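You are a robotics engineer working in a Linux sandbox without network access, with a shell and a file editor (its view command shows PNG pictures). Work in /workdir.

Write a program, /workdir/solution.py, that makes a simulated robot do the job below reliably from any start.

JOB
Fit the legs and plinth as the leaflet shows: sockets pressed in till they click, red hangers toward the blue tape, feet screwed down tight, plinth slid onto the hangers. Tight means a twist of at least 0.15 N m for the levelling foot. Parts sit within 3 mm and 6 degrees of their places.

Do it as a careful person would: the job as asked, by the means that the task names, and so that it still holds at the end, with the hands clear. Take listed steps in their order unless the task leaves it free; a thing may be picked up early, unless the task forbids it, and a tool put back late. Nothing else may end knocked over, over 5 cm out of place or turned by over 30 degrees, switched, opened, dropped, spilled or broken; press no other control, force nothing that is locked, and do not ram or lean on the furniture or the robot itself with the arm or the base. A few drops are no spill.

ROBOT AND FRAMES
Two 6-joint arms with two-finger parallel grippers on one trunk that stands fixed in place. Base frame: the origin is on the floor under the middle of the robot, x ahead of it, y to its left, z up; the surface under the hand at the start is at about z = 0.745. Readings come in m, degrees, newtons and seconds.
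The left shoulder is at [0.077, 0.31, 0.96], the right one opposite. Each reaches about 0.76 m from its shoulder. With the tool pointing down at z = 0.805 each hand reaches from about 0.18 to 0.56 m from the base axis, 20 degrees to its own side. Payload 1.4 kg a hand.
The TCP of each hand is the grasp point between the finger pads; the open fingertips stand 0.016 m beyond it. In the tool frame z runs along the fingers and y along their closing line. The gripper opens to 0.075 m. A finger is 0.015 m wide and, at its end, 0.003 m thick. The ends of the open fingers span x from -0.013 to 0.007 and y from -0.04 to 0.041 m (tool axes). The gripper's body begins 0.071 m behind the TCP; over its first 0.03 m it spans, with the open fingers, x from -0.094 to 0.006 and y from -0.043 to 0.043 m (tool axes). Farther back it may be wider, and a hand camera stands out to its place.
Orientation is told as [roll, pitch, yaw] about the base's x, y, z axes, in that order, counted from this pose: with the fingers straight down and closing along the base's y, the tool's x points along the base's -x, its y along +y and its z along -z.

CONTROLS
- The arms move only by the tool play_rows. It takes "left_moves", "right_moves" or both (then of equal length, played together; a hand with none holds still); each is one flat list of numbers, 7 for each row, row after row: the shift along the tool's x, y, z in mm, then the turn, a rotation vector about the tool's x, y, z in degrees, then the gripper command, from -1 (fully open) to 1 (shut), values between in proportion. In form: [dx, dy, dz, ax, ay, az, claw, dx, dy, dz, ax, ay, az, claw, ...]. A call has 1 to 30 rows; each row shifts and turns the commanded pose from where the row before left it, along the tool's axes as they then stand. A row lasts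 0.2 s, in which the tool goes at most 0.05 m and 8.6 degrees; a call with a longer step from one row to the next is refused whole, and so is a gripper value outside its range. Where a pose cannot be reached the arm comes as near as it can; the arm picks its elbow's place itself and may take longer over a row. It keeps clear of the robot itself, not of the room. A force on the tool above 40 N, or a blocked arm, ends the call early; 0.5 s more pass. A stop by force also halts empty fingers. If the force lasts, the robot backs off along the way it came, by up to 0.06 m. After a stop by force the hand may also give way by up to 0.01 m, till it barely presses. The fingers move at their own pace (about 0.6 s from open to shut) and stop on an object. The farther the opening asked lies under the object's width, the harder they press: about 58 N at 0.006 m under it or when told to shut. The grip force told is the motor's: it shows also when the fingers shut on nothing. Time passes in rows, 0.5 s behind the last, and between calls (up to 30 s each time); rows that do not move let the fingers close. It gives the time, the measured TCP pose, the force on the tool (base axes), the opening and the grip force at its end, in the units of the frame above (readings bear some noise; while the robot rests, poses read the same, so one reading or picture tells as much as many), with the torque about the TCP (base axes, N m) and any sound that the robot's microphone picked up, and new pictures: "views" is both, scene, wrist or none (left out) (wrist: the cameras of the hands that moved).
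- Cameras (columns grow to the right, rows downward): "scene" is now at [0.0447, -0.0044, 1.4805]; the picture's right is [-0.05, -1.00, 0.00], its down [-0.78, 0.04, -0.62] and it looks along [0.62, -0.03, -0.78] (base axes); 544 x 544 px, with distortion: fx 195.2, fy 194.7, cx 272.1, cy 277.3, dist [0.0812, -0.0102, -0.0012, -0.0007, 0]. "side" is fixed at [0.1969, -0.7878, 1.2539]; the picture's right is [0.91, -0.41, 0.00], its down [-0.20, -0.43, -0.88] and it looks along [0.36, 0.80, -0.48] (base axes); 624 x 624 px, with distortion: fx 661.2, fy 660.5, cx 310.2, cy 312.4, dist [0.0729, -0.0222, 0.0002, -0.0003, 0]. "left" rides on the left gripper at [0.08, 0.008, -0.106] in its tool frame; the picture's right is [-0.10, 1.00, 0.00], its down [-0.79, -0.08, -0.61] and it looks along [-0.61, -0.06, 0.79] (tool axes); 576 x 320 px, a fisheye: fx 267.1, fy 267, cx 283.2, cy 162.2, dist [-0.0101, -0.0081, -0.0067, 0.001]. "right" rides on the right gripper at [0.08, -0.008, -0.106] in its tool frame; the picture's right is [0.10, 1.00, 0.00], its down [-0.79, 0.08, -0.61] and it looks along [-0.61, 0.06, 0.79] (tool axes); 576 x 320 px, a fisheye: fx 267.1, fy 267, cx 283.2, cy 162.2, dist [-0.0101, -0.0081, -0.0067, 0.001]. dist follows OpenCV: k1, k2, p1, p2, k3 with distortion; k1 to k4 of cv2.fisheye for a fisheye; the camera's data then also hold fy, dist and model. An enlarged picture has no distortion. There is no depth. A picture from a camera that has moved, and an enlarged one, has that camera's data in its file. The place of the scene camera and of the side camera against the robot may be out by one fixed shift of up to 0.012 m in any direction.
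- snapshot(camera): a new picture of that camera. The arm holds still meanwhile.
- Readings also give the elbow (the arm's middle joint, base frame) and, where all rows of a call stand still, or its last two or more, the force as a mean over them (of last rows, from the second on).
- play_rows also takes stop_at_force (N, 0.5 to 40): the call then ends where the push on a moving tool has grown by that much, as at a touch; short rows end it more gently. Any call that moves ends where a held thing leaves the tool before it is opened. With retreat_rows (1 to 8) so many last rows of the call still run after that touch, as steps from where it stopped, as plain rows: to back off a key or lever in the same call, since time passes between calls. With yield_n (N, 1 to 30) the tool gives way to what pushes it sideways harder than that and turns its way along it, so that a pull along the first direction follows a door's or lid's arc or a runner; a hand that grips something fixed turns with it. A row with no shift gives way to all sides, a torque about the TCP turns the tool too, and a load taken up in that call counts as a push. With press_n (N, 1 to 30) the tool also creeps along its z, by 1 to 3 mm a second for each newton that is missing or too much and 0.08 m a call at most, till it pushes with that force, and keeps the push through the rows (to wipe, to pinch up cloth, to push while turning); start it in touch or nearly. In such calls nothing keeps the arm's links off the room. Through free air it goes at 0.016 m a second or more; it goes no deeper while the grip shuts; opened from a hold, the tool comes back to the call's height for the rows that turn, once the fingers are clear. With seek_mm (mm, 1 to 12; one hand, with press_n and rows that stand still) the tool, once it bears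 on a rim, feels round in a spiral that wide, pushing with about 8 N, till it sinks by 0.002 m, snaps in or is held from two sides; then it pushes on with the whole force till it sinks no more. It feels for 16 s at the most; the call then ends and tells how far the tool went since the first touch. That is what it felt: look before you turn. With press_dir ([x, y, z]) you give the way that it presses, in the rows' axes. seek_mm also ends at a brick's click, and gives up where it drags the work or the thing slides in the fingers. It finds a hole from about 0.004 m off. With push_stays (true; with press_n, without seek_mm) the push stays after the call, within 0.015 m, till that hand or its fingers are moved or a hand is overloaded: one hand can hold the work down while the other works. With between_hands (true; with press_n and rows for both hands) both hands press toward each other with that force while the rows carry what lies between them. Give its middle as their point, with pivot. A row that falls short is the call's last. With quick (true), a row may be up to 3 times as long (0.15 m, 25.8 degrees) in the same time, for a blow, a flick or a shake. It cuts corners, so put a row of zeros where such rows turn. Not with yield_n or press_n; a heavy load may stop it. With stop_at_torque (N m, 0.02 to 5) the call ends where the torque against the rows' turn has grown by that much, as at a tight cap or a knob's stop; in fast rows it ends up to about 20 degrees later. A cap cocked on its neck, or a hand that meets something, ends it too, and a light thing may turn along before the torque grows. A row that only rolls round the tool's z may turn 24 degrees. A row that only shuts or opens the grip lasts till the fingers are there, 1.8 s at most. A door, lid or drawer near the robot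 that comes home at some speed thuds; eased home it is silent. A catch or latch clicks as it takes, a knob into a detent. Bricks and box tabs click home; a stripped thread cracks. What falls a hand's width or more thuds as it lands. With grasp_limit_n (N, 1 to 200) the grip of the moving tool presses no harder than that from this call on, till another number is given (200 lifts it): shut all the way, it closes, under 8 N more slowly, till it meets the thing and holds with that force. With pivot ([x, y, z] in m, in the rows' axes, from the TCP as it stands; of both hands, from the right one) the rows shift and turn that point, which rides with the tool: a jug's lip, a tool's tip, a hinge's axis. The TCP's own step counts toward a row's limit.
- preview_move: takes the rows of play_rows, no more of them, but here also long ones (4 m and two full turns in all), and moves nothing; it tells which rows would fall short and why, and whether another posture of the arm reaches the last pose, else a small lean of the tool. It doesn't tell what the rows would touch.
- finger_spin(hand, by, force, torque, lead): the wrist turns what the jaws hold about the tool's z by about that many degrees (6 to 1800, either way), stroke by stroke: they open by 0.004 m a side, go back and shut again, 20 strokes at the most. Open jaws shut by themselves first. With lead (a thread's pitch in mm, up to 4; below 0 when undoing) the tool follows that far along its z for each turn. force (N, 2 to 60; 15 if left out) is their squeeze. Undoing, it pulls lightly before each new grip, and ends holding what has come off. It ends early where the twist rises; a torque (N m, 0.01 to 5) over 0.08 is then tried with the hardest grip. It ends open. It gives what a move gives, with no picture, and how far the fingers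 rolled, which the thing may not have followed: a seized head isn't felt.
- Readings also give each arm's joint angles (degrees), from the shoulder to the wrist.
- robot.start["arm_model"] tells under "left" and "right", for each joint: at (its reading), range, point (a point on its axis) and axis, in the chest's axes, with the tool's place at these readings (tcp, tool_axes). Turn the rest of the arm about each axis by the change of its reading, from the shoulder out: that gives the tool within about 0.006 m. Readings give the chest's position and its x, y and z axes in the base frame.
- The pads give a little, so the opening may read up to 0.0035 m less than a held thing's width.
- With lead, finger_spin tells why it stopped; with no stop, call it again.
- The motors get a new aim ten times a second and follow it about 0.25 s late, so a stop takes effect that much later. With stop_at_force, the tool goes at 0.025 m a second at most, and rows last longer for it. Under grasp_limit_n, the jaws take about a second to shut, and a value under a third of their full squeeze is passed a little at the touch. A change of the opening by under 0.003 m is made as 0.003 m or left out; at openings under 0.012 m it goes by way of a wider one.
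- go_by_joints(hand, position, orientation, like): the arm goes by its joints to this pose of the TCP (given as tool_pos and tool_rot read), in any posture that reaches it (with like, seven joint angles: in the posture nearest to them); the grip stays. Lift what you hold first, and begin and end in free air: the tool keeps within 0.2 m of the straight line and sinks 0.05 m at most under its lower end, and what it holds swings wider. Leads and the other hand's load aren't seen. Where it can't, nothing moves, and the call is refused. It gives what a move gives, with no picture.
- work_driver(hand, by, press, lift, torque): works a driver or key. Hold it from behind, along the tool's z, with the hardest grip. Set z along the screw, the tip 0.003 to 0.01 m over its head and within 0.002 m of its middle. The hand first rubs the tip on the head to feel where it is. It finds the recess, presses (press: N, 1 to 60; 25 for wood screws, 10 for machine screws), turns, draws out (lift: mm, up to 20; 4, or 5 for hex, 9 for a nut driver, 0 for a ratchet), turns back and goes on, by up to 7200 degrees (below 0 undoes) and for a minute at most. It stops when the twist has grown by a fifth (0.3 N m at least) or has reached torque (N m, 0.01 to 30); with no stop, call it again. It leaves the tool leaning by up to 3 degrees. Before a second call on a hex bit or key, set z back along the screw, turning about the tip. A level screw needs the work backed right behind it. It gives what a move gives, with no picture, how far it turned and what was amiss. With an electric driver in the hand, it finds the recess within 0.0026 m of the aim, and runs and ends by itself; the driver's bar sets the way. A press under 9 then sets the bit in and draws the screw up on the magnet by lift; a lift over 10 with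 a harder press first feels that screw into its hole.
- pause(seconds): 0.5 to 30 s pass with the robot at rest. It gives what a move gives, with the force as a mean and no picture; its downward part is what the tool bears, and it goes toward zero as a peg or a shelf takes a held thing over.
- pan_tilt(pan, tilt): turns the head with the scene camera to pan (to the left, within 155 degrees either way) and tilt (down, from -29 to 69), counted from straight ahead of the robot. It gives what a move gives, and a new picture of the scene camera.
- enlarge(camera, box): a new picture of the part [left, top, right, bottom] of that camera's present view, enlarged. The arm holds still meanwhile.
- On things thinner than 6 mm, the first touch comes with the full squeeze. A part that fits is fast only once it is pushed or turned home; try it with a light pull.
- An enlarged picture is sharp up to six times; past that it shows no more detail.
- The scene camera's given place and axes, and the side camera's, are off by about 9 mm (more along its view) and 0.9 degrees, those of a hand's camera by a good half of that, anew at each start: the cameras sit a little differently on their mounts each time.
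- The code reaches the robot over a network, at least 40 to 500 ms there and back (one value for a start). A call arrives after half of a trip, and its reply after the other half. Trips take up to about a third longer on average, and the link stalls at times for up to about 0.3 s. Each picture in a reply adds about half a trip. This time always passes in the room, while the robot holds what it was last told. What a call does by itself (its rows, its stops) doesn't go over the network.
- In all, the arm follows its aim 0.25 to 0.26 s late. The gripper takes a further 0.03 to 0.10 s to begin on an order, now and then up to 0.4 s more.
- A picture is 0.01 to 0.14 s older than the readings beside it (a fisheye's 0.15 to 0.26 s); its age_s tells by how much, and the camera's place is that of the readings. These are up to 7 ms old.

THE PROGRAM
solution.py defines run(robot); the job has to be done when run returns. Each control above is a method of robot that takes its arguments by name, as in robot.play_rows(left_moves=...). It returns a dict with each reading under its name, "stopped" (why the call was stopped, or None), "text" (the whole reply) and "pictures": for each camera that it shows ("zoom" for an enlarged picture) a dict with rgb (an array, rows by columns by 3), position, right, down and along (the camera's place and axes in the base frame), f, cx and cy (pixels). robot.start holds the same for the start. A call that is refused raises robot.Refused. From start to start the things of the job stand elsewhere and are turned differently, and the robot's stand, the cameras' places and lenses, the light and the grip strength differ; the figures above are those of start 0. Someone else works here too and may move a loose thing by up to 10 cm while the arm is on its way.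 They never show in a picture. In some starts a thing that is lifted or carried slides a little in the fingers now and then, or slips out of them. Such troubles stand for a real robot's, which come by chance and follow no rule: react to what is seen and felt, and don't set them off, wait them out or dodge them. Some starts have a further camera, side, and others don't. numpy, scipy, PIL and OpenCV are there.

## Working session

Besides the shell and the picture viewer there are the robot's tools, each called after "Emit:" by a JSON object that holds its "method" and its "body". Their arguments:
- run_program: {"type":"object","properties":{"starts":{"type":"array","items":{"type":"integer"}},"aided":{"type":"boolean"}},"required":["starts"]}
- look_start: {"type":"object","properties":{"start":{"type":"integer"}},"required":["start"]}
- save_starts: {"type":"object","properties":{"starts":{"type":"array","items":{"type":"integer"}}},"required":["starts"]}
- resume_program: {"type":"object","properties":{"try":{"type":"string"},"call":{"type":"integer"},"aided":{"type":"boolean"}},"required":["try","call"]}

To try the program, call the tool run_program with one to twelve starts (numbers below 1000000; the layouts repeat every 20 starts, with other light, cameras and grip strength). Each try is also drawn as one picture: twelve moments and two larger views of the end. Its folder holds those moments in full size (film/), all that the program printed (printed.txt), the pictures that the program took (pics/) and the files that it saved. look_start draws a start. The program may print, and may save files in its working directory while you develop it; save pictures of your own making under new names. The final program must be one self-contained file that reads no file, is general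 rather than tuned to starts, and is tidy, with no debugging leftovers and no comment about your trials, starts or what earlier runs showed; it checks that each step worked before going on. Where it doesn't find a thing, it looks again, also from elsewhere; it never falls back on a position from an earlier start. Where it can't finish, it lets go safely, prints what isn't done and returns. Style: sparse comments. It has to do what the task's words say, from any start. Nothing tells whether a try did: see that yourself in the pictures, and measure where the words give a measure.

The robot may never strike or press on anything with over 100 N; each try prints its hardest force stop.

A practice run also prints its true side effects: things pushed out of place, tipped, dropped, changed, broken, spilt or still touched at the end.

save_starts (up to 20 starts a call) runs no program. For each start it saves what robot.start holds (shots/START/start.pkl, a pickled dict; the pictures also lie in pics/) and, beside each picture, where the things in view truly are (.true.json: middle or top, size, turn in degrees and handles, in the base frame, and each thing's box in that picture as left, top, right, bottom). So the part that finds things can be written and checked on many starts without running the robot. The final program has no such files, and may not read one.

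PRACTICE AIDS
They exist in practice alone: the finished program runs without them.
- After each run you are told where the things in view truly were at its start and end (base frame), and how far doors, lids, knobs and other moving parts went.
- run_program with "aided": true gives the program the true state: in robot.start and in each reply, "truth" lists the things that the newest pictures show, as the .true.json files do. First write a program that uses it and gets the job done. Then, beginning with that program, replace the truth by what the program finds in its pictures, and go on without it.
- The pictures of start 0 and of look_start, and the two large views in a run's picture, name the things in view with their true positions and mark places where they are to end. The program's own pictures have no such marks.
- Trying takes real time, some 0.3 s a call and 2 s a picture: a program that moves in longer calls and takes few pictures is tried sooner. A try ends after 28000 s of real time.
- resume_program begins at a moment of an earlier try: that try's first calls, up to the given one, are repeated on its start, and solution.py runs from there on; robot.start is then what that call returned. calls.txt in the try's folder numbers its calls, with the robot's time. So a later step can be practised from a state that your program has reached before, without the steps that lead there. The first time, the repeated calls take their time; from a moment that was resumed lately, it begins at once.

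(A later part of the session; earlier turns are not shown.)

```bash
cd /workdir && ls && cat lg.sh && wc -l src/*.py && ls -d tries/017* 2>/dev/null || ls -d */017*
```

```text
__pycache__
all20.sh
build.sh
dev.py
dv.py
exp
inspect0.py
kin0.py
lg.sh
mk.sh
mock.py
mont.py
pics
plot.py
replay.py
rr.py
runs
sh.py
shots
solution.py
src
src_v1
start0
sub.py
survey.py
t1.py
t10.py
t11.py
t12.py
t13.py
t14.py
t15.py
t16.py
t17.py
t18.py
t19.py
t2.py
t20.py
t21.py
t22.py
t23.py
t24.py
t25.py
t26.py
t27.py
t3.py
t4.py
t5.py
t6.py
t7.py
t8.py
t9.py
#!/bin/sh
# lg.sh RUN [from] [to] : compact log
f=runs/$1/log.txt
awk -v a=${2:-0} -v b=${3:-99999} '{n=substr($1,2)+0; if(substr($1,1,1)!="["||(n>=a&&n<=b))print}' $f | sed -e 's/  */ /g; s/\[ /[/g; s/ \]/]/g; s/stopped in row//g; s/the commanded pose is now the measured one//g' | cut -c1-${W:-200}
   100 src/a_geom.py
   205 src/b_shapes.py
   243 src/c_vision.py
   174 src/d_arm.py
    97 src/e_kinds.py
   338 src/f_scene.py
   309 src/g_plan.py
   267 src/h_hands.py
   477 src/i_job.py
  2210 total
runs/017_start100
runs/017_start101
runs/017_start103
runs/017_start104
runs/017_start107
runs/017_start108
runs/017_start115
runs/017_start118
```

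```bash
cd /workdir && cat src/i_job.py
```

```text
# ---------------------------------------------------------------- the job

# To start a part by one corner: that corner's distance from the axis and height (mm), the tilt, how far it is set in (mm),
# and the force that holds it down.
CORNERS = {SOCKET: (24, -10, 7, 2.2, 4.5), POST: (18.4, 0, 10, 6, 3), HANGER: (18.8, 0, 10, -5, 3)}
PITCH, FOOT_WIDTH = 3 * MM, 42.4 * MM
# The twist that is ordered on a foot, in N m: well over the 0.15 that is asked for, as the joints' friction takes its share.
TWIST = 0.55


class Job(Hands):
    def see_board(self, views, thing):
        """Finds the floor in a wide and a close view, leaving out of it a part whose pose is in doubt."""
        scene, B = self.scene, self.scene.board.T
        shape, blockers = scene.assembly(thing), self.blockers(scene.loose)
        if thing and thing is not self.held:
            blockers.append(thing.blocker(2.5 * MM))
        best, above = Fit(B), blockers + [part.blocker(1.5 * MM) for part in scene.fitted]
        for prior in (spread(3, 0.8, self.arm.pose, B), spread([12, 12, 3], [0.8, 0.8, 3]), spread([45, 45, 3], [0.8, 0.8, 10])):
            found = fit(shape, hunt(shape, B, views[0], prior, blockers).T, views, spread(3, 0.8), blockers, reaches=(3, 2, 2))
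            best = max(best, found, key=lambda f: f.merit)
            bare = fit(BOARD.shape, best.T, views[:1], spread(0.01, 0.01), above, reaches=(2,))
            if bare.good(0.85, 40):
                break
        dbg(f"floor {bare.support:.2f}", views[0], shape, B, best, blockers)  #DBG
        if not (best.good(0.7) or bare.good(0.8, 40)):
            raise Trouble("the floor is not where it was")
        scene.move_board(best.T)
        return best.T

    def see_fitted(self, view, B, place):
        """Fits the part at a place; it may have sunk to its seat, and lean a little."""
        others = [(p.kind.shape.solids, B @ p.at, 0.3 * MM) for p in self.scene.places if p.thing and p is not place]
        blockers = self.blockers(self.scene.loose) + others + [(BOARD.shape.solids, B, -1 * MM)]
        kind, seat = place.kind, B @ place.T
        found = hunt(kind.shape, raised(seat, place.height * 0.7), view, spread([1.2, 1.2, 2.5 + 0.4 * place.height / MM], 2), blockers)
        dbg("fitted " + kind.name, view, kind.shape, seat, found, blockers)  #DBG
        return found

    def look_at(self, place):
        """Looks at a place and measures the held part anew. Returns the floor's pose as the hand sees it, and the close view."""
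        seat = self.scene.board.T @ place.T
        axis = seat[:3, 3] + UP * np.array([[BOARD_Z - seat[2, 3]], [TOUCH[place.kind]]])
        parts = [around(apply(seat, place.kind.shape.corners), 0.015)] + ([self.held_corners()] if self.held else [])
        views = [self.arm.look(np.concatenate([around(axis, margin)] + parts)) for margin in (0.13, 0.045)]
        if self.held:
            self.in_hand(views[1])
        return self.see_board(views, place.thing), views[1]

    def approach(self, place):
        """Brings the held part over its place. Returns the seat's pose on the floor, which follows a post that leans."""
        arm, kind = self.arm, place.kind
        for _ in range(3):
            aimed = raised(self.scene.board.T @ place.T, TOUCH[kind] + 0.026) @ inv(self.H)
            self.travel(lifted(arm, aimed))
            B, view = self.look_at(place)
            seated = B @ place.T @ inv(self.H)
            room = self.plan.bulk(self.held).room(seated, hand_balls(arm.hand, arm.width, arm.width))
            if min(freedom(arm, seated), freedom(arm, seated, TOUCH[kind])) < 0 or room < -5 * MM or angle(seated[:3, 2], -UP) > 72:
                raise Trouble(f"the {kind.name} does not lie in the fingers as it should")
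            change = offset(aimed, raised(seated, TOUCH[kind] + 0.026))
            if size(change[:3]) < 8 * MM and size(change[3:]) < 0.12:
                break
        if place.base is None or place.base.kind is not POST:
            return place.T
        found, foot = self.see_fitted(view, B, place.base), B @ place.base.T
        if not found.good(0.55, 20):
            raise Trouble("the post is not in its place")
        if size(off_axis(POST, found.T, foot, view)[:2]) > 4 * MM:
            return place.T
        top = apply(found.T, UP * 0.078)
        ray = top - view.T[:3, 3]
        x, y, _ = apply(inv(foot), top + ray * (apply(foot, UP * 0.078)[2] - top[2]) / ray[2])
        log("  post's top", x / MM, y / MM)  #DBG
        return shift(*np.clip([x, y], -2 * MM, 2 * MM)) @ place.T

    def poise(self, place, on_floor, start):
        """Brings the held part by sight to `start` in the seat's axes, and returns the seat's pose."""
        seat = self.scene.board.T @ on_floor
        self.glide(raised(seat @ start, 6 * MM) @ inv(self.H), 8 * MM)
        for _ in range(2):
            self.glide(seat @ start @ inv(self.H), 4 * MM)
            self.arm.settle(seat @ start @ inv(self.H), 1 * MM, 2)
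            seat = self.look_at(place)[0] @ on_floor
            miss = offset(self.arm.pose @ self.H, seat @ start)
            log("  poised", mmdeg(miss))  #DBG
            if size(miss[:3]) > 15 * MM:
                raise Trouble(f"the {place.kind.name} or the floor has moved")
            if size(miss[:3]) < 3.5 * MM:
                break
        self.arm.settle(seat @ start @ inv(self.H), 0.8 * MM, 2)
        return seat

    def bearing(self, share=0.5):
        """Returns what makes an order from a pose of the held part and a force on a point of it."""
        arm, H = self.arm, self.H
        bias = offset(arm.read, arm.ordered) * share
        return lambda T, force, at=(0, 0, 0): arm.pushing(nudged(arm.aim(T @ inv(H)), bias), force, apply(H, at))

    def height(self, seat):
        return (inv(seat) @ self.arm.pose @ self.H)[2, 3]

    def start_by_corner(self, place, on_floor, attempt):
        """Dips one corner in with the part tilted, draws it against the sides, and sets the part upright."""
        kind = place.kind
        radius, low, tilt, inset, weight = CORNERS[kind]

        def at(d, degrees, share, depth):
            corner = (d * radius + UP * low) * MM
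            return (pose(turn(np.cross(UP, d) * math.radians(degrees)), corner - d * inset * share * MM + UP * (TOUCH[kind] - depth * MM))
                    @ pose(None, -corner))

        ways = [unit([x, y, 0]) for x, y in square(2)]
        tools = np.array([self.scene.board.T @ on_floor @ at(d, tilt, 1, -4) @ inv(self.H) for d in ways])
        cost = strain(self.arm, tools) + crowding(self.plan.bulk(self.held).room(tools, hand_balls(self.arm.hand, *[self.arm.width] * 2)) + 2 * MM)
        d = ways[np.argsort(cost)[attempt % max(1, np.sum(cost < cost.min() + 8))]]
        seat = self.poise(place, on_floor, at(d, tilt, 1, -4))
        bear, corner, down = self.bearing(), (d * radius + UP * low) * MM, -UP * weight
        side = seat[:3, :3] @ d * np.sign(inset) * 2.8
        sway = np.cross(UP, side) * (0.45 if kind is SOCKET else 0)
        rows = [bear(seat @ at(d, tilt, 1, depth), down * t, corner) for depth, t in ((-2, 0), (0, 0.2), (1.5, 0.6), (2, 1), (2, 1))]
        rows += [bear(seat @ at(d, tilt, 1 - t, 2), down + side * t + sway * s, corner)
                 for t, s in zip(np.minimum(np.arange(1, 13) / 8, 1), np.tile([1, 1, -1, -1], 3))]
        rows += [bear(seat @ at(d, degrees, 0, 2), down - UP + side, corner) for degrees in np.linspace(tilt, -1, 10)]
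        rows += [bear(seat @ at(d, 0, 0, 2 + i * 0.4) @ rot("z", 1.2 * math.sin(i * 1.3)), down - UP + side * (1 - i / 14), corner * (1 - i / 14))
                 for i in range(15)]
        self.go(rows)
        log("  corner", seat[:3, :3] @ d, cost, "lean", angle(self.arm.pose[:3, 2], -UP), "depth", (TOUCH[kind] - self.height(seat)) / MM, mmdeg(offset(seat, self.arm.pose @ self.H)))  #DBG
        return seat, bear, self.height(seat) < TOUCH[kind] - 6.5 * MM or self.seen_in(place, on_floor, 2.3 * MM)

    def start_foot(self, place, on_floor, attempt):
        """Stirs the stem round on the post. It is in when pushes from all sides no longer shift it."""
        seat = self.poise(place, on_floor, shift(z=TOUCH[FOOT] + 4 * MM))
        bear, touch, tips = self.bearing(), raised(seat, TOUCH[FOOT] - 2 * MM), []
        rows = [bear(raised(touch, z * MM), -UP * force) for z, force in ((4, 0), (2, 0.5), (0, 1.5), (0, 3), (0, 3))]
        rows += [bear(touch, np.array([math.cos(a) * force, math.sin(a) * force, -3]))
                 for a, force in zip(np.arange(24) * 0.8 + attempt, np.linspace(0.8, 2.6, 24))]
        self.go(rows + [bear(touch, -UP * 3)])
        log("  stirred", (TOUCH[FOOT] - self.height(seat)) / MM, mmdeg(offset(seat, self.arm.pose @ self.H)))  #DBG
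        for x, y in ((1, 0), (-1, 0), (0, 1), (0, -1)):
            self.go([bear(touch, np.array([x * force, y * force, -1.5])) for force in (0, 1, 2, 3, 3)])
            tips.append((self.arm.pose @ self.H)[:2, 3])
        self.go([bear(touch, -UP * 2)] * 2)
        log("  side test", np.ptp(tips, axis=0) / MM, (TOUCH[FOOT] - self.height(seat)) / MM)  #DBG
        travel = np.ptp(tips, axis=0).max()
        return seat, bear, travel < 7.5 * MM or travel < 12 * MM and self.seen_in(place, on_floor, 0.8 * MM)

    def start_plinth(self, place, on_floor, attempt):
        """Lays the plinth against the hangers, and slides it to and fro on them till the clips drop on."""
        def at(x, y, depth):
            return shift(x * MM, y * MM, TOUCH[PLINTH] - depth * MM)

        seat = self.poise(place, on_floor, at(0, 2, -5))
        bear, against, middle = self.bearing(1), -seat[:3, 1] * 1.5, (0, 0, 30 * MM)
        rows = [bear(seat @ at(0, 2 - 3.5 * t, -5 + 2 * t), against * t, middle) for t in (0.25, 0.5, 0.75, 1, 1)]
        rows += [bear(seat @ at(0, -1.5, depth), against - UP * force, middle) for depth, force in ((-1, 0.5), (1, 1.5), (3, 2.5), (4, 3), (5, 3))]
        self.go(rows)
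        for span in (4, 8, 12):
            log("  plinth", (TOUCH[PLINTH] - self.height(seat)) / MM, mmdeg(offset(seat, self.arm.pose @ self.H)))  #DBG
            if self.height(seat) < TOUCH[PLINTH] - 6 * MM:
                break
            self.go([bear(seat @ at(span * math.sin(a) * (-1)**attempt, -1, 5) @ rot("y", 0.7 * math.sin(3 * a)),
                          against * math.cos(a / 2)**2 - UP * 3, middle) for a in np.linspace(0, 2 * math.pi, 25)])
        return seat, bear, self.seen_in(place, on_floor, 3 * MM)

    def seen_in(self, place, on_floor, depth):
        """Whether the held part is seen on the seat's axis, and by `depth` lower than where it first touches."""
        B, view = self.look_at(place)
        x, y, z = apply(inv(B @ on_floor), (self.arm.pose @ self.H)[:3, 3])
        log("  in?", x / MM, y / MM, (TOUCH[place.kind] - z) / MM)  #DBG
        return z < TOUCH[place.kind] - depth and math.hypot(x, y) < 3.5 * MM

    def draw_out(self, place, on_floor, bear):
        """Lifts the held part a little after a miss. Returns whether it has come free."""
        T = self.arm.pose @ self.H
        self.go([bear(raised(T, z) @ rot("z", math.sin(i * 1.3)), UP * 0) for i, z in enumerate(np.linspace(0, 11 * MM, 8))]
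                + [bear(raised(T, 11 * MM), UP * 0)])
        return place.kind is not SOCKET or not self.seen_in(place, on_floor, 0.5 * MM)

    def slide_home(self, seat, bear, force):
        """Works the part down to its seat with small wriggles."""
        spin = 0.3 if self.held.kind is PLINTH else 1.0
        heights = np.r_[np.arange(self.height(seat), -2 * MM, -2.5 * MM), [-2 * MM] * 6]
        self.go([bear(raised(seat, z) @ rot("z", spin * math.sin(i * 1.3)) @ rot("xy"[i // 4 % 2], 0.6 * math.sin(i * 1.57)), -UP * force)
                 for i, z in enumerate(heights)] + [bear(seat, -UP * force)])
        log("  slid", mmdeg(offset(seat, self.arm.pose @ self.H)))  #DBG

    def press_home(self, seat, bear):
        """Presses harder and harder till the socket clicks. Returns whether it did."""
        arm, last = self.arm, 4
        arm.heard = ""
        for force in (14, 22, 30, 38):
            stop = arm.play([bear(seat, -UP * f) for f in np.linspace(last, force, 4)] + [bear(seat, -UP * force)] * 2)
            log("  press", force, mmdeg(offset(seat, arm.pose @ self.H)), arm.force, stop, arm.heard)  #DBG
            if "snap" in arm.heard or stop:
                break
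            last = force
        arm.play(line(arm.ordered, bear(seat, -UP * 2), 10 * MM, 3))
        return "snap" in arm.heard

    def first_turn(self, seat, bear):
        """Turns a foot as far as the hand can go round, so that its thread holds."""
        start = raised(seat, self.height(seat))
        turns = [start @ rot("z", -degrees) for degrees in range(0, 150, 6)]
        tools = np.array(turns) @ inv(self.H)
        room = self.plan.bulk(self.held).room(tools, hand_balls(self.arm.hand, self.arm.width, self.arm.width + PLAY))
        count = max(1, np.cumprod((room > 3 * MM) & (freedom(self.arm, tools) > 5)).sum())
        self.go([bear(T, -UP * 3) for T in turns[:count]])
        log("  first turn", count * 6, mmdeg(offset(seat, self.arm.pose @ self.H)))  #DBG

    def fit_held(self, place):
        kind, thing = place.kind, self.held
        start = {FOOT: self.start_foot, PLINTH: self.start_plinth}.get(kind, self.start_by_corner)
        on_floor = self.approach(place)
        place.tries = max(1, place.tries)
        for attempt in range(6):
            seat, bear, started = start(place, on_floor, attempt)
            if started or not self.draw_out(place, on_floor, bear):
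                break
        else:
            raise Trouble(f"the {kind.name} does not go in")
        self.scene.loose.remove(thing)
        place.fill(thing, self.height(seat))
        self.push_home(place, seat, bear)

    def push_home(self, place, seat, bear):
        thing, clicked = place.thing, False
        if place.kind is SOCKET:
            clicked = self.press_home(seat, bear)
        elif place.kind is FOOT:
            self.first_turn(seat, bear)
        else:
            self.slide_home(seat, bear, 2 + 2 * min(place.tries, 4))
        place.fill(thing, 0 if clicked else self.height(seat))
        place.done = clicked
        thing.T = self.scene.board.T @ place.at
        self.open(thing, self.held_width + 1 * MM)
        self.inspect(place, clicked)

    def inspect(self, place, clicked):
        """Looks at a part that has been let go at its place, and notes whether it is home."""
        kind, felt = place.kind, place.height
        B, view = self.look_at(place)
        found = self.see_fitted(view, B, place)
        miss, lean = off_axis(kind, found.T, B @ place.T, view), angle(found.T[:3, 2], B[:3, 2])
        log("  inspect", kind.name, miss / MM, "lean", lean, "felt", felt / MM, clicked)  #DBG
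        if not found.good(0.55, 20) or size(miss[:2]) > 5 * MM:
            raise Trouble(f"the {kind.name} is not seen in its place")
        if kind is SOCKET:
            place.done = miss[2] < (3.5 * MM if clicked else 1 * MM * (place.tries > 1))
        elif kind is not FOOT:
            place.done = min(miss[2], (miss[2] + felt) / 2) < (1.5 + 0.7 * place.tries) * MM and lean < 5
        place.fill(place.thing, 0 if place.done else miss[2])
        self.scene.move_board(B)

    def regrip(self, move):
        """Takes hold of a part that is at its place. Returns the floor's pose as the hand sees it."""
        place = move.thing.place
        for _ in range(2):
            before = move.thing.T
            self.hover(move)
            B, view = self.look_at(place)
            if size(offset(before, move.thing.T)[:3]) < 8 * MM:
                break
        found = self.see_fitted(view, B, place)
        miss = off_axis(place.kind, found.T, B @ place.T, view)
        if not found.good(0.55, 20) or size(miss[:2]) > 8 * MM:
            raise Trouble(f"the {place.kind.name} is not seen in its place")
        middle = place.kind.shape.middle
        move.thing.T = moved(found.T, apply(B @ place.T, middle) + miss - apply(found.T, middle))
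        self.take(move)
        return B

    def finish(self, place):
        """Pushes again on a part that is at its place but not home, or starts it anew if it is not really in."""
        thing = place.thing
        place.tries += 1
        move = self.plan.hold_for(thing, fitting=True)
        if move.cost == np.inf:
            raise Trouble(f"the {place.kind.name} cannot be gripped where it is")
        seat = self.regrip(move) @ place.T
        bear = self.bearing(0)
        if (self.height(seat) > TOUCH[place.kind] - 2 * MM or place.tries % 4 == 0) and self.draw_out(place, place.T, bear):
            place.clear()
            self.scene.loose.append(thing)
            self.glide(raised(seat, TOUCH[place.kind] + 10 * MM) @ inv(self.H), 4 * MM)
            self.fit_held(place)
        else:
            self.push_home(place, seat, bear)

    def holds_twist(self):
        """Twists the held foot while pressing on it, so that the floor stays put. Returns whether it turns no further."""
        arm = self.arm
        for i in range(9):
            before = arm.read
            arm.play(line(arm.ordered, arm.pushing(before, -UP * 10, self.H[:3, 3], -UP * TWIST), 12 * MM, 2))
            turned = -math.degrees(offset(before, arm.read)[5])
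            log("    twist", turned, arm.reply[arm.hand + "_ft_torque"], arm.force, arm.width / MM)  #DBG
            if i and turned < 0.6:
                return True
        return False

    def wind(self, T, span, near):
        """Turns the held foot through one stroke, slowly when it is near its seat. Returns the turn and whether it is tight."""
        arm, start, tight = self.arm, self.arm.read, False

        def order(degrees, force):
            return arm.pushing(arm.aim(T @ rot("z", -degrees) @ inv(self.H)), -UP * force, self.H[:3, 3])

        if near:
            self.go([order(0, force) for force in (2, 4, 6, 8)])
        stop = arm.play([order(s, 8 if near else 2) for s in np.linspace(0, span, 1 + math.ceil(span / (3 if near else 8)))[1:]],
                        stop_at_torque=0.15 if near else 0.25)
        log("  wound", -math.degrees(offset(start, arm.read)[5]), span, near, stop, arm.reply[arm.hand + "_ft_torque"], arm.width / MM)  #DBG
        if stop and arm.width > FOOT_WIDTH - 6 * MM:
            arm.grip(0, grasp_limit_n=200)
            tight = self.holds_twist()
        return -math.degrees(offset(start, arm.read)[5]), tight

    def screw(self, place):
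        """Turns a foot down stroke by stroke till it is seen on its seat and holds against the twist."""
        foot, gaps, sunk, tight, near, before = place.thing, [], 0.0, False, False, None
        arm, G, span = self.plan.stroke(foot)
        if not span:
            raise Trouble("the foot cannot be turned where it is")
        foot.T = planned = pose(None, foot.T[:3, 3])
        self.hover(Move(0, arm, foot, G=G, width=FOOT_WIDTH))
        self.H = inv(G)
        for _ in range(10 + 1500 // span):
            B, view = self.look_at(place)
            found = self.see_fitted(view, B, place)
            miss = off_axis(FOOT, found.T, B @ place.T, view)
            if not found.good(0.5, 20) or size(miss[:2]) > 6 * MM:
                raise Trouble("the foot is not on its post")
            gaps.append(miss[2] + sunk)
            gap = np.median(gaps[-5:]) - sunk
            dragged = near and wrap(yaw_of(before) - yaw_of(B)) > 8
            log("  stroke: gap", gap / MM, miss / MM, "yaw", yaw_of(B), B[:2, 3], tight, dragged)  #DBG
            place.done = (tight or dragged) and min(gap, miss[2]) < 1.5 * MM
            place.fill(foot, 0 if place.done else gap)
            T, before = pose(None, (B @ place.at)[:3, 3] + miss * [1, 1, 0]), B
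            if place.done or size((T - planned)[:2, 3]) > 12 * MM:
                break
            self.go([arm.aim(T @ rot("z", -s) @ G) for s in np.arange(max(0, -math.degrees(offset(T @ G, arm.pose)[5])), 4, -8)])
            self.glide(T @ G, 10 * MM)
            arm.settle(T @ G, 1.5 * MM, 2)
            near = gap - PITCH * span / 360 < 1 * MM
            arm.grip(0, grasp_limit_n=200 if near else 25)
            if abs(arm.width - FOOT_WIDTH) > 4 * MM:
                raise Trouble("the foot is not in the fingers")
            turned, tight = self.wind(T, span, near)
            sunk += PITCH * turned / 360
            arm.play(line(arm.ordered, arm.read, 10 * MM))
            arm.grip(FOOT_WIDTH + PLAY, grasp_limit_n=200)
        self.scene.move_board(self.scene.board.T)
        self.open(foot, FOOT_WIDTH)

    def carry_out(self, move, place=None):
        log("MOVE", move.arm.hand, move.thing.kind.name, move.cost, move.last, move.start[:3, 3], move.goal[:3, 3], angle((move.start @ move.G)[:3, 2], -UP), angle((move.goal @ move.G)[:3, 2], -UP))  #DBG
        if self.fetch(move):
            if move.last:
                self.fit_held(place)
            else:
                self.put_down(move.goal)

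    def shift_board(self):
        """Draws the floor by a fitted part to where the rest of the work is within easy reach, if it is not now."""
        scene, plan = self.scene, self.plan
        for B in plan.better_board():
            move = cheapest(plan.hold_for(thing, B) for thing in scene.fitted if thing.place.done and thing.kind in (SOCKET, POST))
            way = line(scene.board.T, B, 20 * MM)
            blocking = {thing for T in [scene.board.T] + way for thing in plan.intruders(BOARD, T, 12 * MM)}
            clearing = [plan.out_of_the_way(thing, *way) for thing in blocking]
            if move.cost == np.inf or any(m.cost == np.inf for m in clearing):
                continue
            if clearing:
                self.carry_out(cheapest(clearing))
                return True
            log("DRAG", move.arm.hand, mmdeg(offset(scene.board.T, B)))  #DBG
            arm, start = move.arm, scene.board.T
            self.regrip(move)
            if size(offset(start, scene.board.T)[:3]) < 10 * MM:
                grasped = inv(scene.board.T) @ arm.pose
                self.go([arm.aim(T @ grasped) for T in line(scene.board.T, B, 5 * MM, 1.5)])
                arm.settle(B @ grasped, 4 * MM, 2)
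                scene.move_board(arm.pose @ inv(grasped))
                log("  dragged", mmdeg(offset(B, scene.board.T)), arm.force)  #DBG
            self.open(move.thing, move.width)
            self.survey()
            return True
        return False

    def next_place(self):
        """Near sockets go in first, so that the floor can be drawn by them; of the other parts the far ones."""
        for kind in PARTS:
            todo = [place for place in self.scene.places if place.kind is kind and not place.done]
            if todo:
                return min(todo, key=lambda p: (self.scene.board.T @ p.T)[0, 3] * (1 if kind is SOCKET else -1) - bool(p.thing))
        return None

    def step(self, place, begun):
        """Does one thing toward filling the place. Returns the part that it has begun with, if any."""
        if (not place.thing or place.tries > 1) and sum(p.done for p in self.scene.places) >= 2 and self.shift_board():
            return None
        if place.thing:
            return self.screw(place) if place.kind is FOOT else self.finish(place)
        move = self.plan.towards(place, begun)
        if move.cost == np.inf:
            raise Trouble(f"no {place.kind.name} can be brought to its place")
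        self.carry_out(move, place)
        return move.thing

    def let_go(self):
        """After trouble: leaves the held part where it is safe, and takes the hand away."""
        arm = self.arm
        try:
            if self.held and not self.held.place:
                self.go(line(arm.ordered, arm.read) + line(arm.read, arm.aim(lifted(arm, arm.pose, arm.pose[2, 3] + 0.03)), 8 * MM))
                self.set_aside()
                return
        except Trouble as trouble:
            log("TROUBLE in let_go", trouble)  #DBG
            if self.held:
                arm.play(line(arm.ordered, arm.aim(self.scene.grounded(self.held.kind.shape, arm.pose @ self.H) @ inv(self.H)), 8 * MM),
                         stop_at_force=8)
        if arm:
            arm.play(line(arm.ordered, arm.read, 10 * MM))
            self.held = None
            arm.grip(arm.width + PLAY if arm.claw > 0.9 else arm.width, grasp_limit_n=200)
            arm.play(line(arm.ordered, arm.aim(lifted(arm, backed(arm.pose, 0.05))), 10 * MM))

    def prepare(self):
        for arm in self.arms:
            self.park(arm)
        self.survey()
        before = self.scene.board.T
        learnt = [self.calibrate(arm) for arm in self.arms]
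        self.survey()
        if not all(learnt) or size(offset(before, self.scene.board.T) * [1, 1, 1, 0.1, 0.1, 0.1]) > 3 * MM:
            raise Trouble("the hands' cameras do not agree with the head's")

    def work(self):
        prepared, begun, troubles, fresh = False, None, 0, True
        for _ in range(150):
            try:
                if not prepared:
                    self.prepare()
                    prepared = True
                if not fresh or self.next_place() is None:
                    self.survey()
                    fresh = True
                place = self.next_place()
                if place is None:
                    return
                done = sum(p.done for p in self.scene.places)
                begun = self.step(place, begun)
                if sum(p.done for p in self.scene.places) > done:
                    troubles = 0
                    self.plan.vary(0)
            except Trouble as trouble:
                log("TROUBLE", trouble)  #DBG
                troubles, fresh = troubles + 1, False
                self.let_go()
                self.plan.vary(1.5 * (troubles - 1))
                if troubles > 8:
                    print("Giving up:", trouble)
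                    return


def run(robot):
    job = Job(robot)
    job.work()
    undone = [place.kind.name for place in job.scene.places if not place.done]
    if undone:
        print("Not done:", ", ".join(f"{undone.count(name)} x {name}" for name in dict.fromkeys(undone)))
```

```bash
cd /workdir && for n in 100 101 103 104 107 108 115 118; do echo "=== $n"; W=150 ./lg.sh 017_start$n | grep -E "TROUBLE|DONE|strip|Giving|LIMIT" | head -20; done
```

```text
=== 100
[1174 1856] TROUBLE the arm cannot get there
[1182 1863] TROUBLE in let_go the arm cannot get there
 _work(job);s=job.scene;log('DONE',[int(p.done) for p in s.places])
=== 101
[392 731] TROUBLE no post can be brought to its place
[406 746] TROUBLE no post can be brought to its place
[415 746] TROUBLE no post can be brought to its place
[424 746] TROUBLE no post can be brought to its place
[433 746] TROUBLE no post can be brought to its place
[442 746] TROUBLE no post can be brought to its place
[451 746] TROUBLE no post can be brought to its place
[460 746] TROUBLE no post can be brought to its place
[469 746] TROUBLE no post can be brought to its place
[469 746] DONE [1, 1, 1, 1, 1, 1, 1, 0, 0, 0, 0, 0, 0, 0, 0]
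=== 103
[98 151] TROUBLE the part has slipped out
[427 647] TROUBLE the arm cannot get there
[450 676] TROUBLE the arm cannot get there
[473 705] TROUBLE the arm cannot get there
[496 734] TROUBLE the arm cannot get there
[519 764] TROUBLE the arm cannot get there
[542 793] TROUBLE the arm cannot get there
[565 822] TROUBLE the arm cannot get there
[588 852] TROUBLE the arm cannot get there
[611 881] TROUBLE the arm cannot get there
[614 885] DONE [1, 1, 1, 1, 1, 1, 1, 1, 1, 0, 0, 0, 0, 0, 0]
=== 104
[414 656] TROUBLE the post is not in its place
[1142 1907] TROUBLE the part has slipped out
[1241 2060] DONE [1, 1, 1, 1, 1, 1, 1, 1, 1, 1, 1, 1, 1, 1, 1]
[1250 2084] strip 0.3 -0.36 [0.09, 0.15, 0.24] 
[1251 2085] strip 0.3 -0.56 [0.12, 0.12, 0.3] 
[1252 2086] strip 0.5 -0.78 [0.2, -0.06, 0.41] 
[1253 2087] strip 0.5 -0.82 [0.12, 0.0, 0.53] 
[1254 2088] strip 0.7 -1.02 [0.07, 0.1, 0.75] 
[1255 2088] strip 0.7 -1.04 [0.22, -0.16, 0.66] 
[1256 2090] strip 0.9 -1.18 [0.06, -0.11, 0.82] 
[1257 2090] strip 0.9 -1.18 [0.08, -0.05, 0.73] 
[1258 2091] strip 1.1 -2.01 [0.18, -0.07, 1.03] 
[1259 2092] strip 1.1 -2.38 [0.1, -0.07, 1.02] 
[1260 2093] strip 1.4 -3.17 [0.06, -0.09, 1.22] 
[1261 2094] strip 1.4 -3.53 [0.21, -0.21, 1.32] 
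[1262 2095] strip 1.7 -4.23 [0.27, -0.22, 1.56] 
[1263 2096] strip 1.7 -4.81 [0.32, -0.19, 1.6] 
=== 107
[422 838] TROUBLE the foot is not seen in its place
[748 1501] TROUBLE the foot is not where it was
[776 1554] TROUBLE the post is not in its place
[1000 2009] TROUBLE the post is not in its place
[1277 2540] TROUBLE the floor is not where it was
 _work(job);s=job.scene;log('DONE',[int(p.done) for p in s.places])
 if s.clock>LIMIT: raise SystemError('time')
=== 108
[1061 1957] TROUBLE the arm cannot get there
[1126 2049] TROUBLE the plinth or the floor has moved
[1191 2143] TROUBLE the plinth or the floor has moved
[1225 2201] TROUBLE the arm cannot get there
[1294 2297] TROUBLE the plinth or the floor has moved
[1460 2505] TROUBLE the plinth or the floor has moved
[1494 2562] TROUBLE the arm cannot get there
 _work(job);s=job.scene;log('DONE',[int(p.done) for p in s.places])
 if s.clock>LIMIT: raise SystemError('time')
=== 115
[178 294] TROUBLE the socket is not in the fingers
[1131 1990] TROUBLE the plinth does not go in
[1212 2112] DONE [1, 1, 1, 1, 1, 1, 1, 1, 1, 1, 1, 1, 1, 1, 1]
[1221 2136] strip 0.3 -1.1 [0.14, 0.07, 0.12] 
[1222 2136] strip 0.3 -1.7 [0.17, 0.08, 0.23] 
[1223 2137] strip 0.5 -2.5 [0.1, 0.12, 0.41] 
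[1224 2138] strip 0.5 -2.7 [0.2, 0.01, 0.44] 
[1225 2139] strip 0.7 -3.2 [0.27, 0.04, 0.6] 
[1226 2140] strip 0.7 -3.4 [0.26, -0.01, 0.65] 
[1227 2141] strip 0.9 -3.9 [0.27, 0.02, 0.79] 
[1228 2142] strip 0.9 -4.1 [0.28, 0.02, 0.87] 
[1229 2143] strip 1.1 -5.6 [0.3, -0.07, 0.88] 
[1230 2144] strip 1.1 -7.2 [0.25, -0.08, 0.79] 
[1231 2145] strip 1.4 -10.9 [-0.03, -0.13, 1.0] 
[1232 2146] strip 1.4 -14.6 [0.12, -0.2, 0.82] 
[1233 2147] strip 1.7 -16.6 [0.17, -0.2, 1.43] 
[1234 2148] strip 1.7 -17.1 [0.2, -0.17, 1.63] 
=== 118
[49 100] TROUBLE the socket is not where it was
[1165 2142] DONE [1, 1, 1, 1, 1, 1, 1, 1, 1, 1, 1, 1, 1, 1, 1]
[1173 2162] strip 0.3 -0.81 [-0.09, 0.18, 0.05] 
[1174 2164] strip 0.3 -1.21 [-0.07, 0.2, 0.13] 
[1175 2165] strip 0.5 -1.51 [-0.2, 0.25, 0.41] 
[1176 2166] strip 0.5 -1.51 [-0.18, 0.2, 0.48] 
[1177 2166] strip 0.7 -1.71 [-0.2, 0.09, 0.74] 
[1178 2167] strip 0.7 -1.71 [-0.19, 0.03, 0.68] 
[1179 2168] strip 0.9 -3.71 [-0.25, 0.27, 0.5] 
[1180 2169] strip 0.9 -5.6 [-0.28, 0.3, 0.52] 
[1181 2171] strip 1.1 -9.1 [-0.23, 0.26, 0.49] 
[1182 2172] strip 1.1 -9.7 [-0.14, 0.18, 1.08] 
[1183 2173] strip 1.4 -10.1 [-0.13, 0.15, 1.36] 
[1184 2174] strip 1.4 -10.1 [-0.14, 0.17, 1.39] 
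[1185 2175] strip 1.7 -10.4 [-0.17, 0.23, 1.55] 
[1186 2176] strip 1.7 -10.6 [-0.15, 0.23, 1.66] 
```

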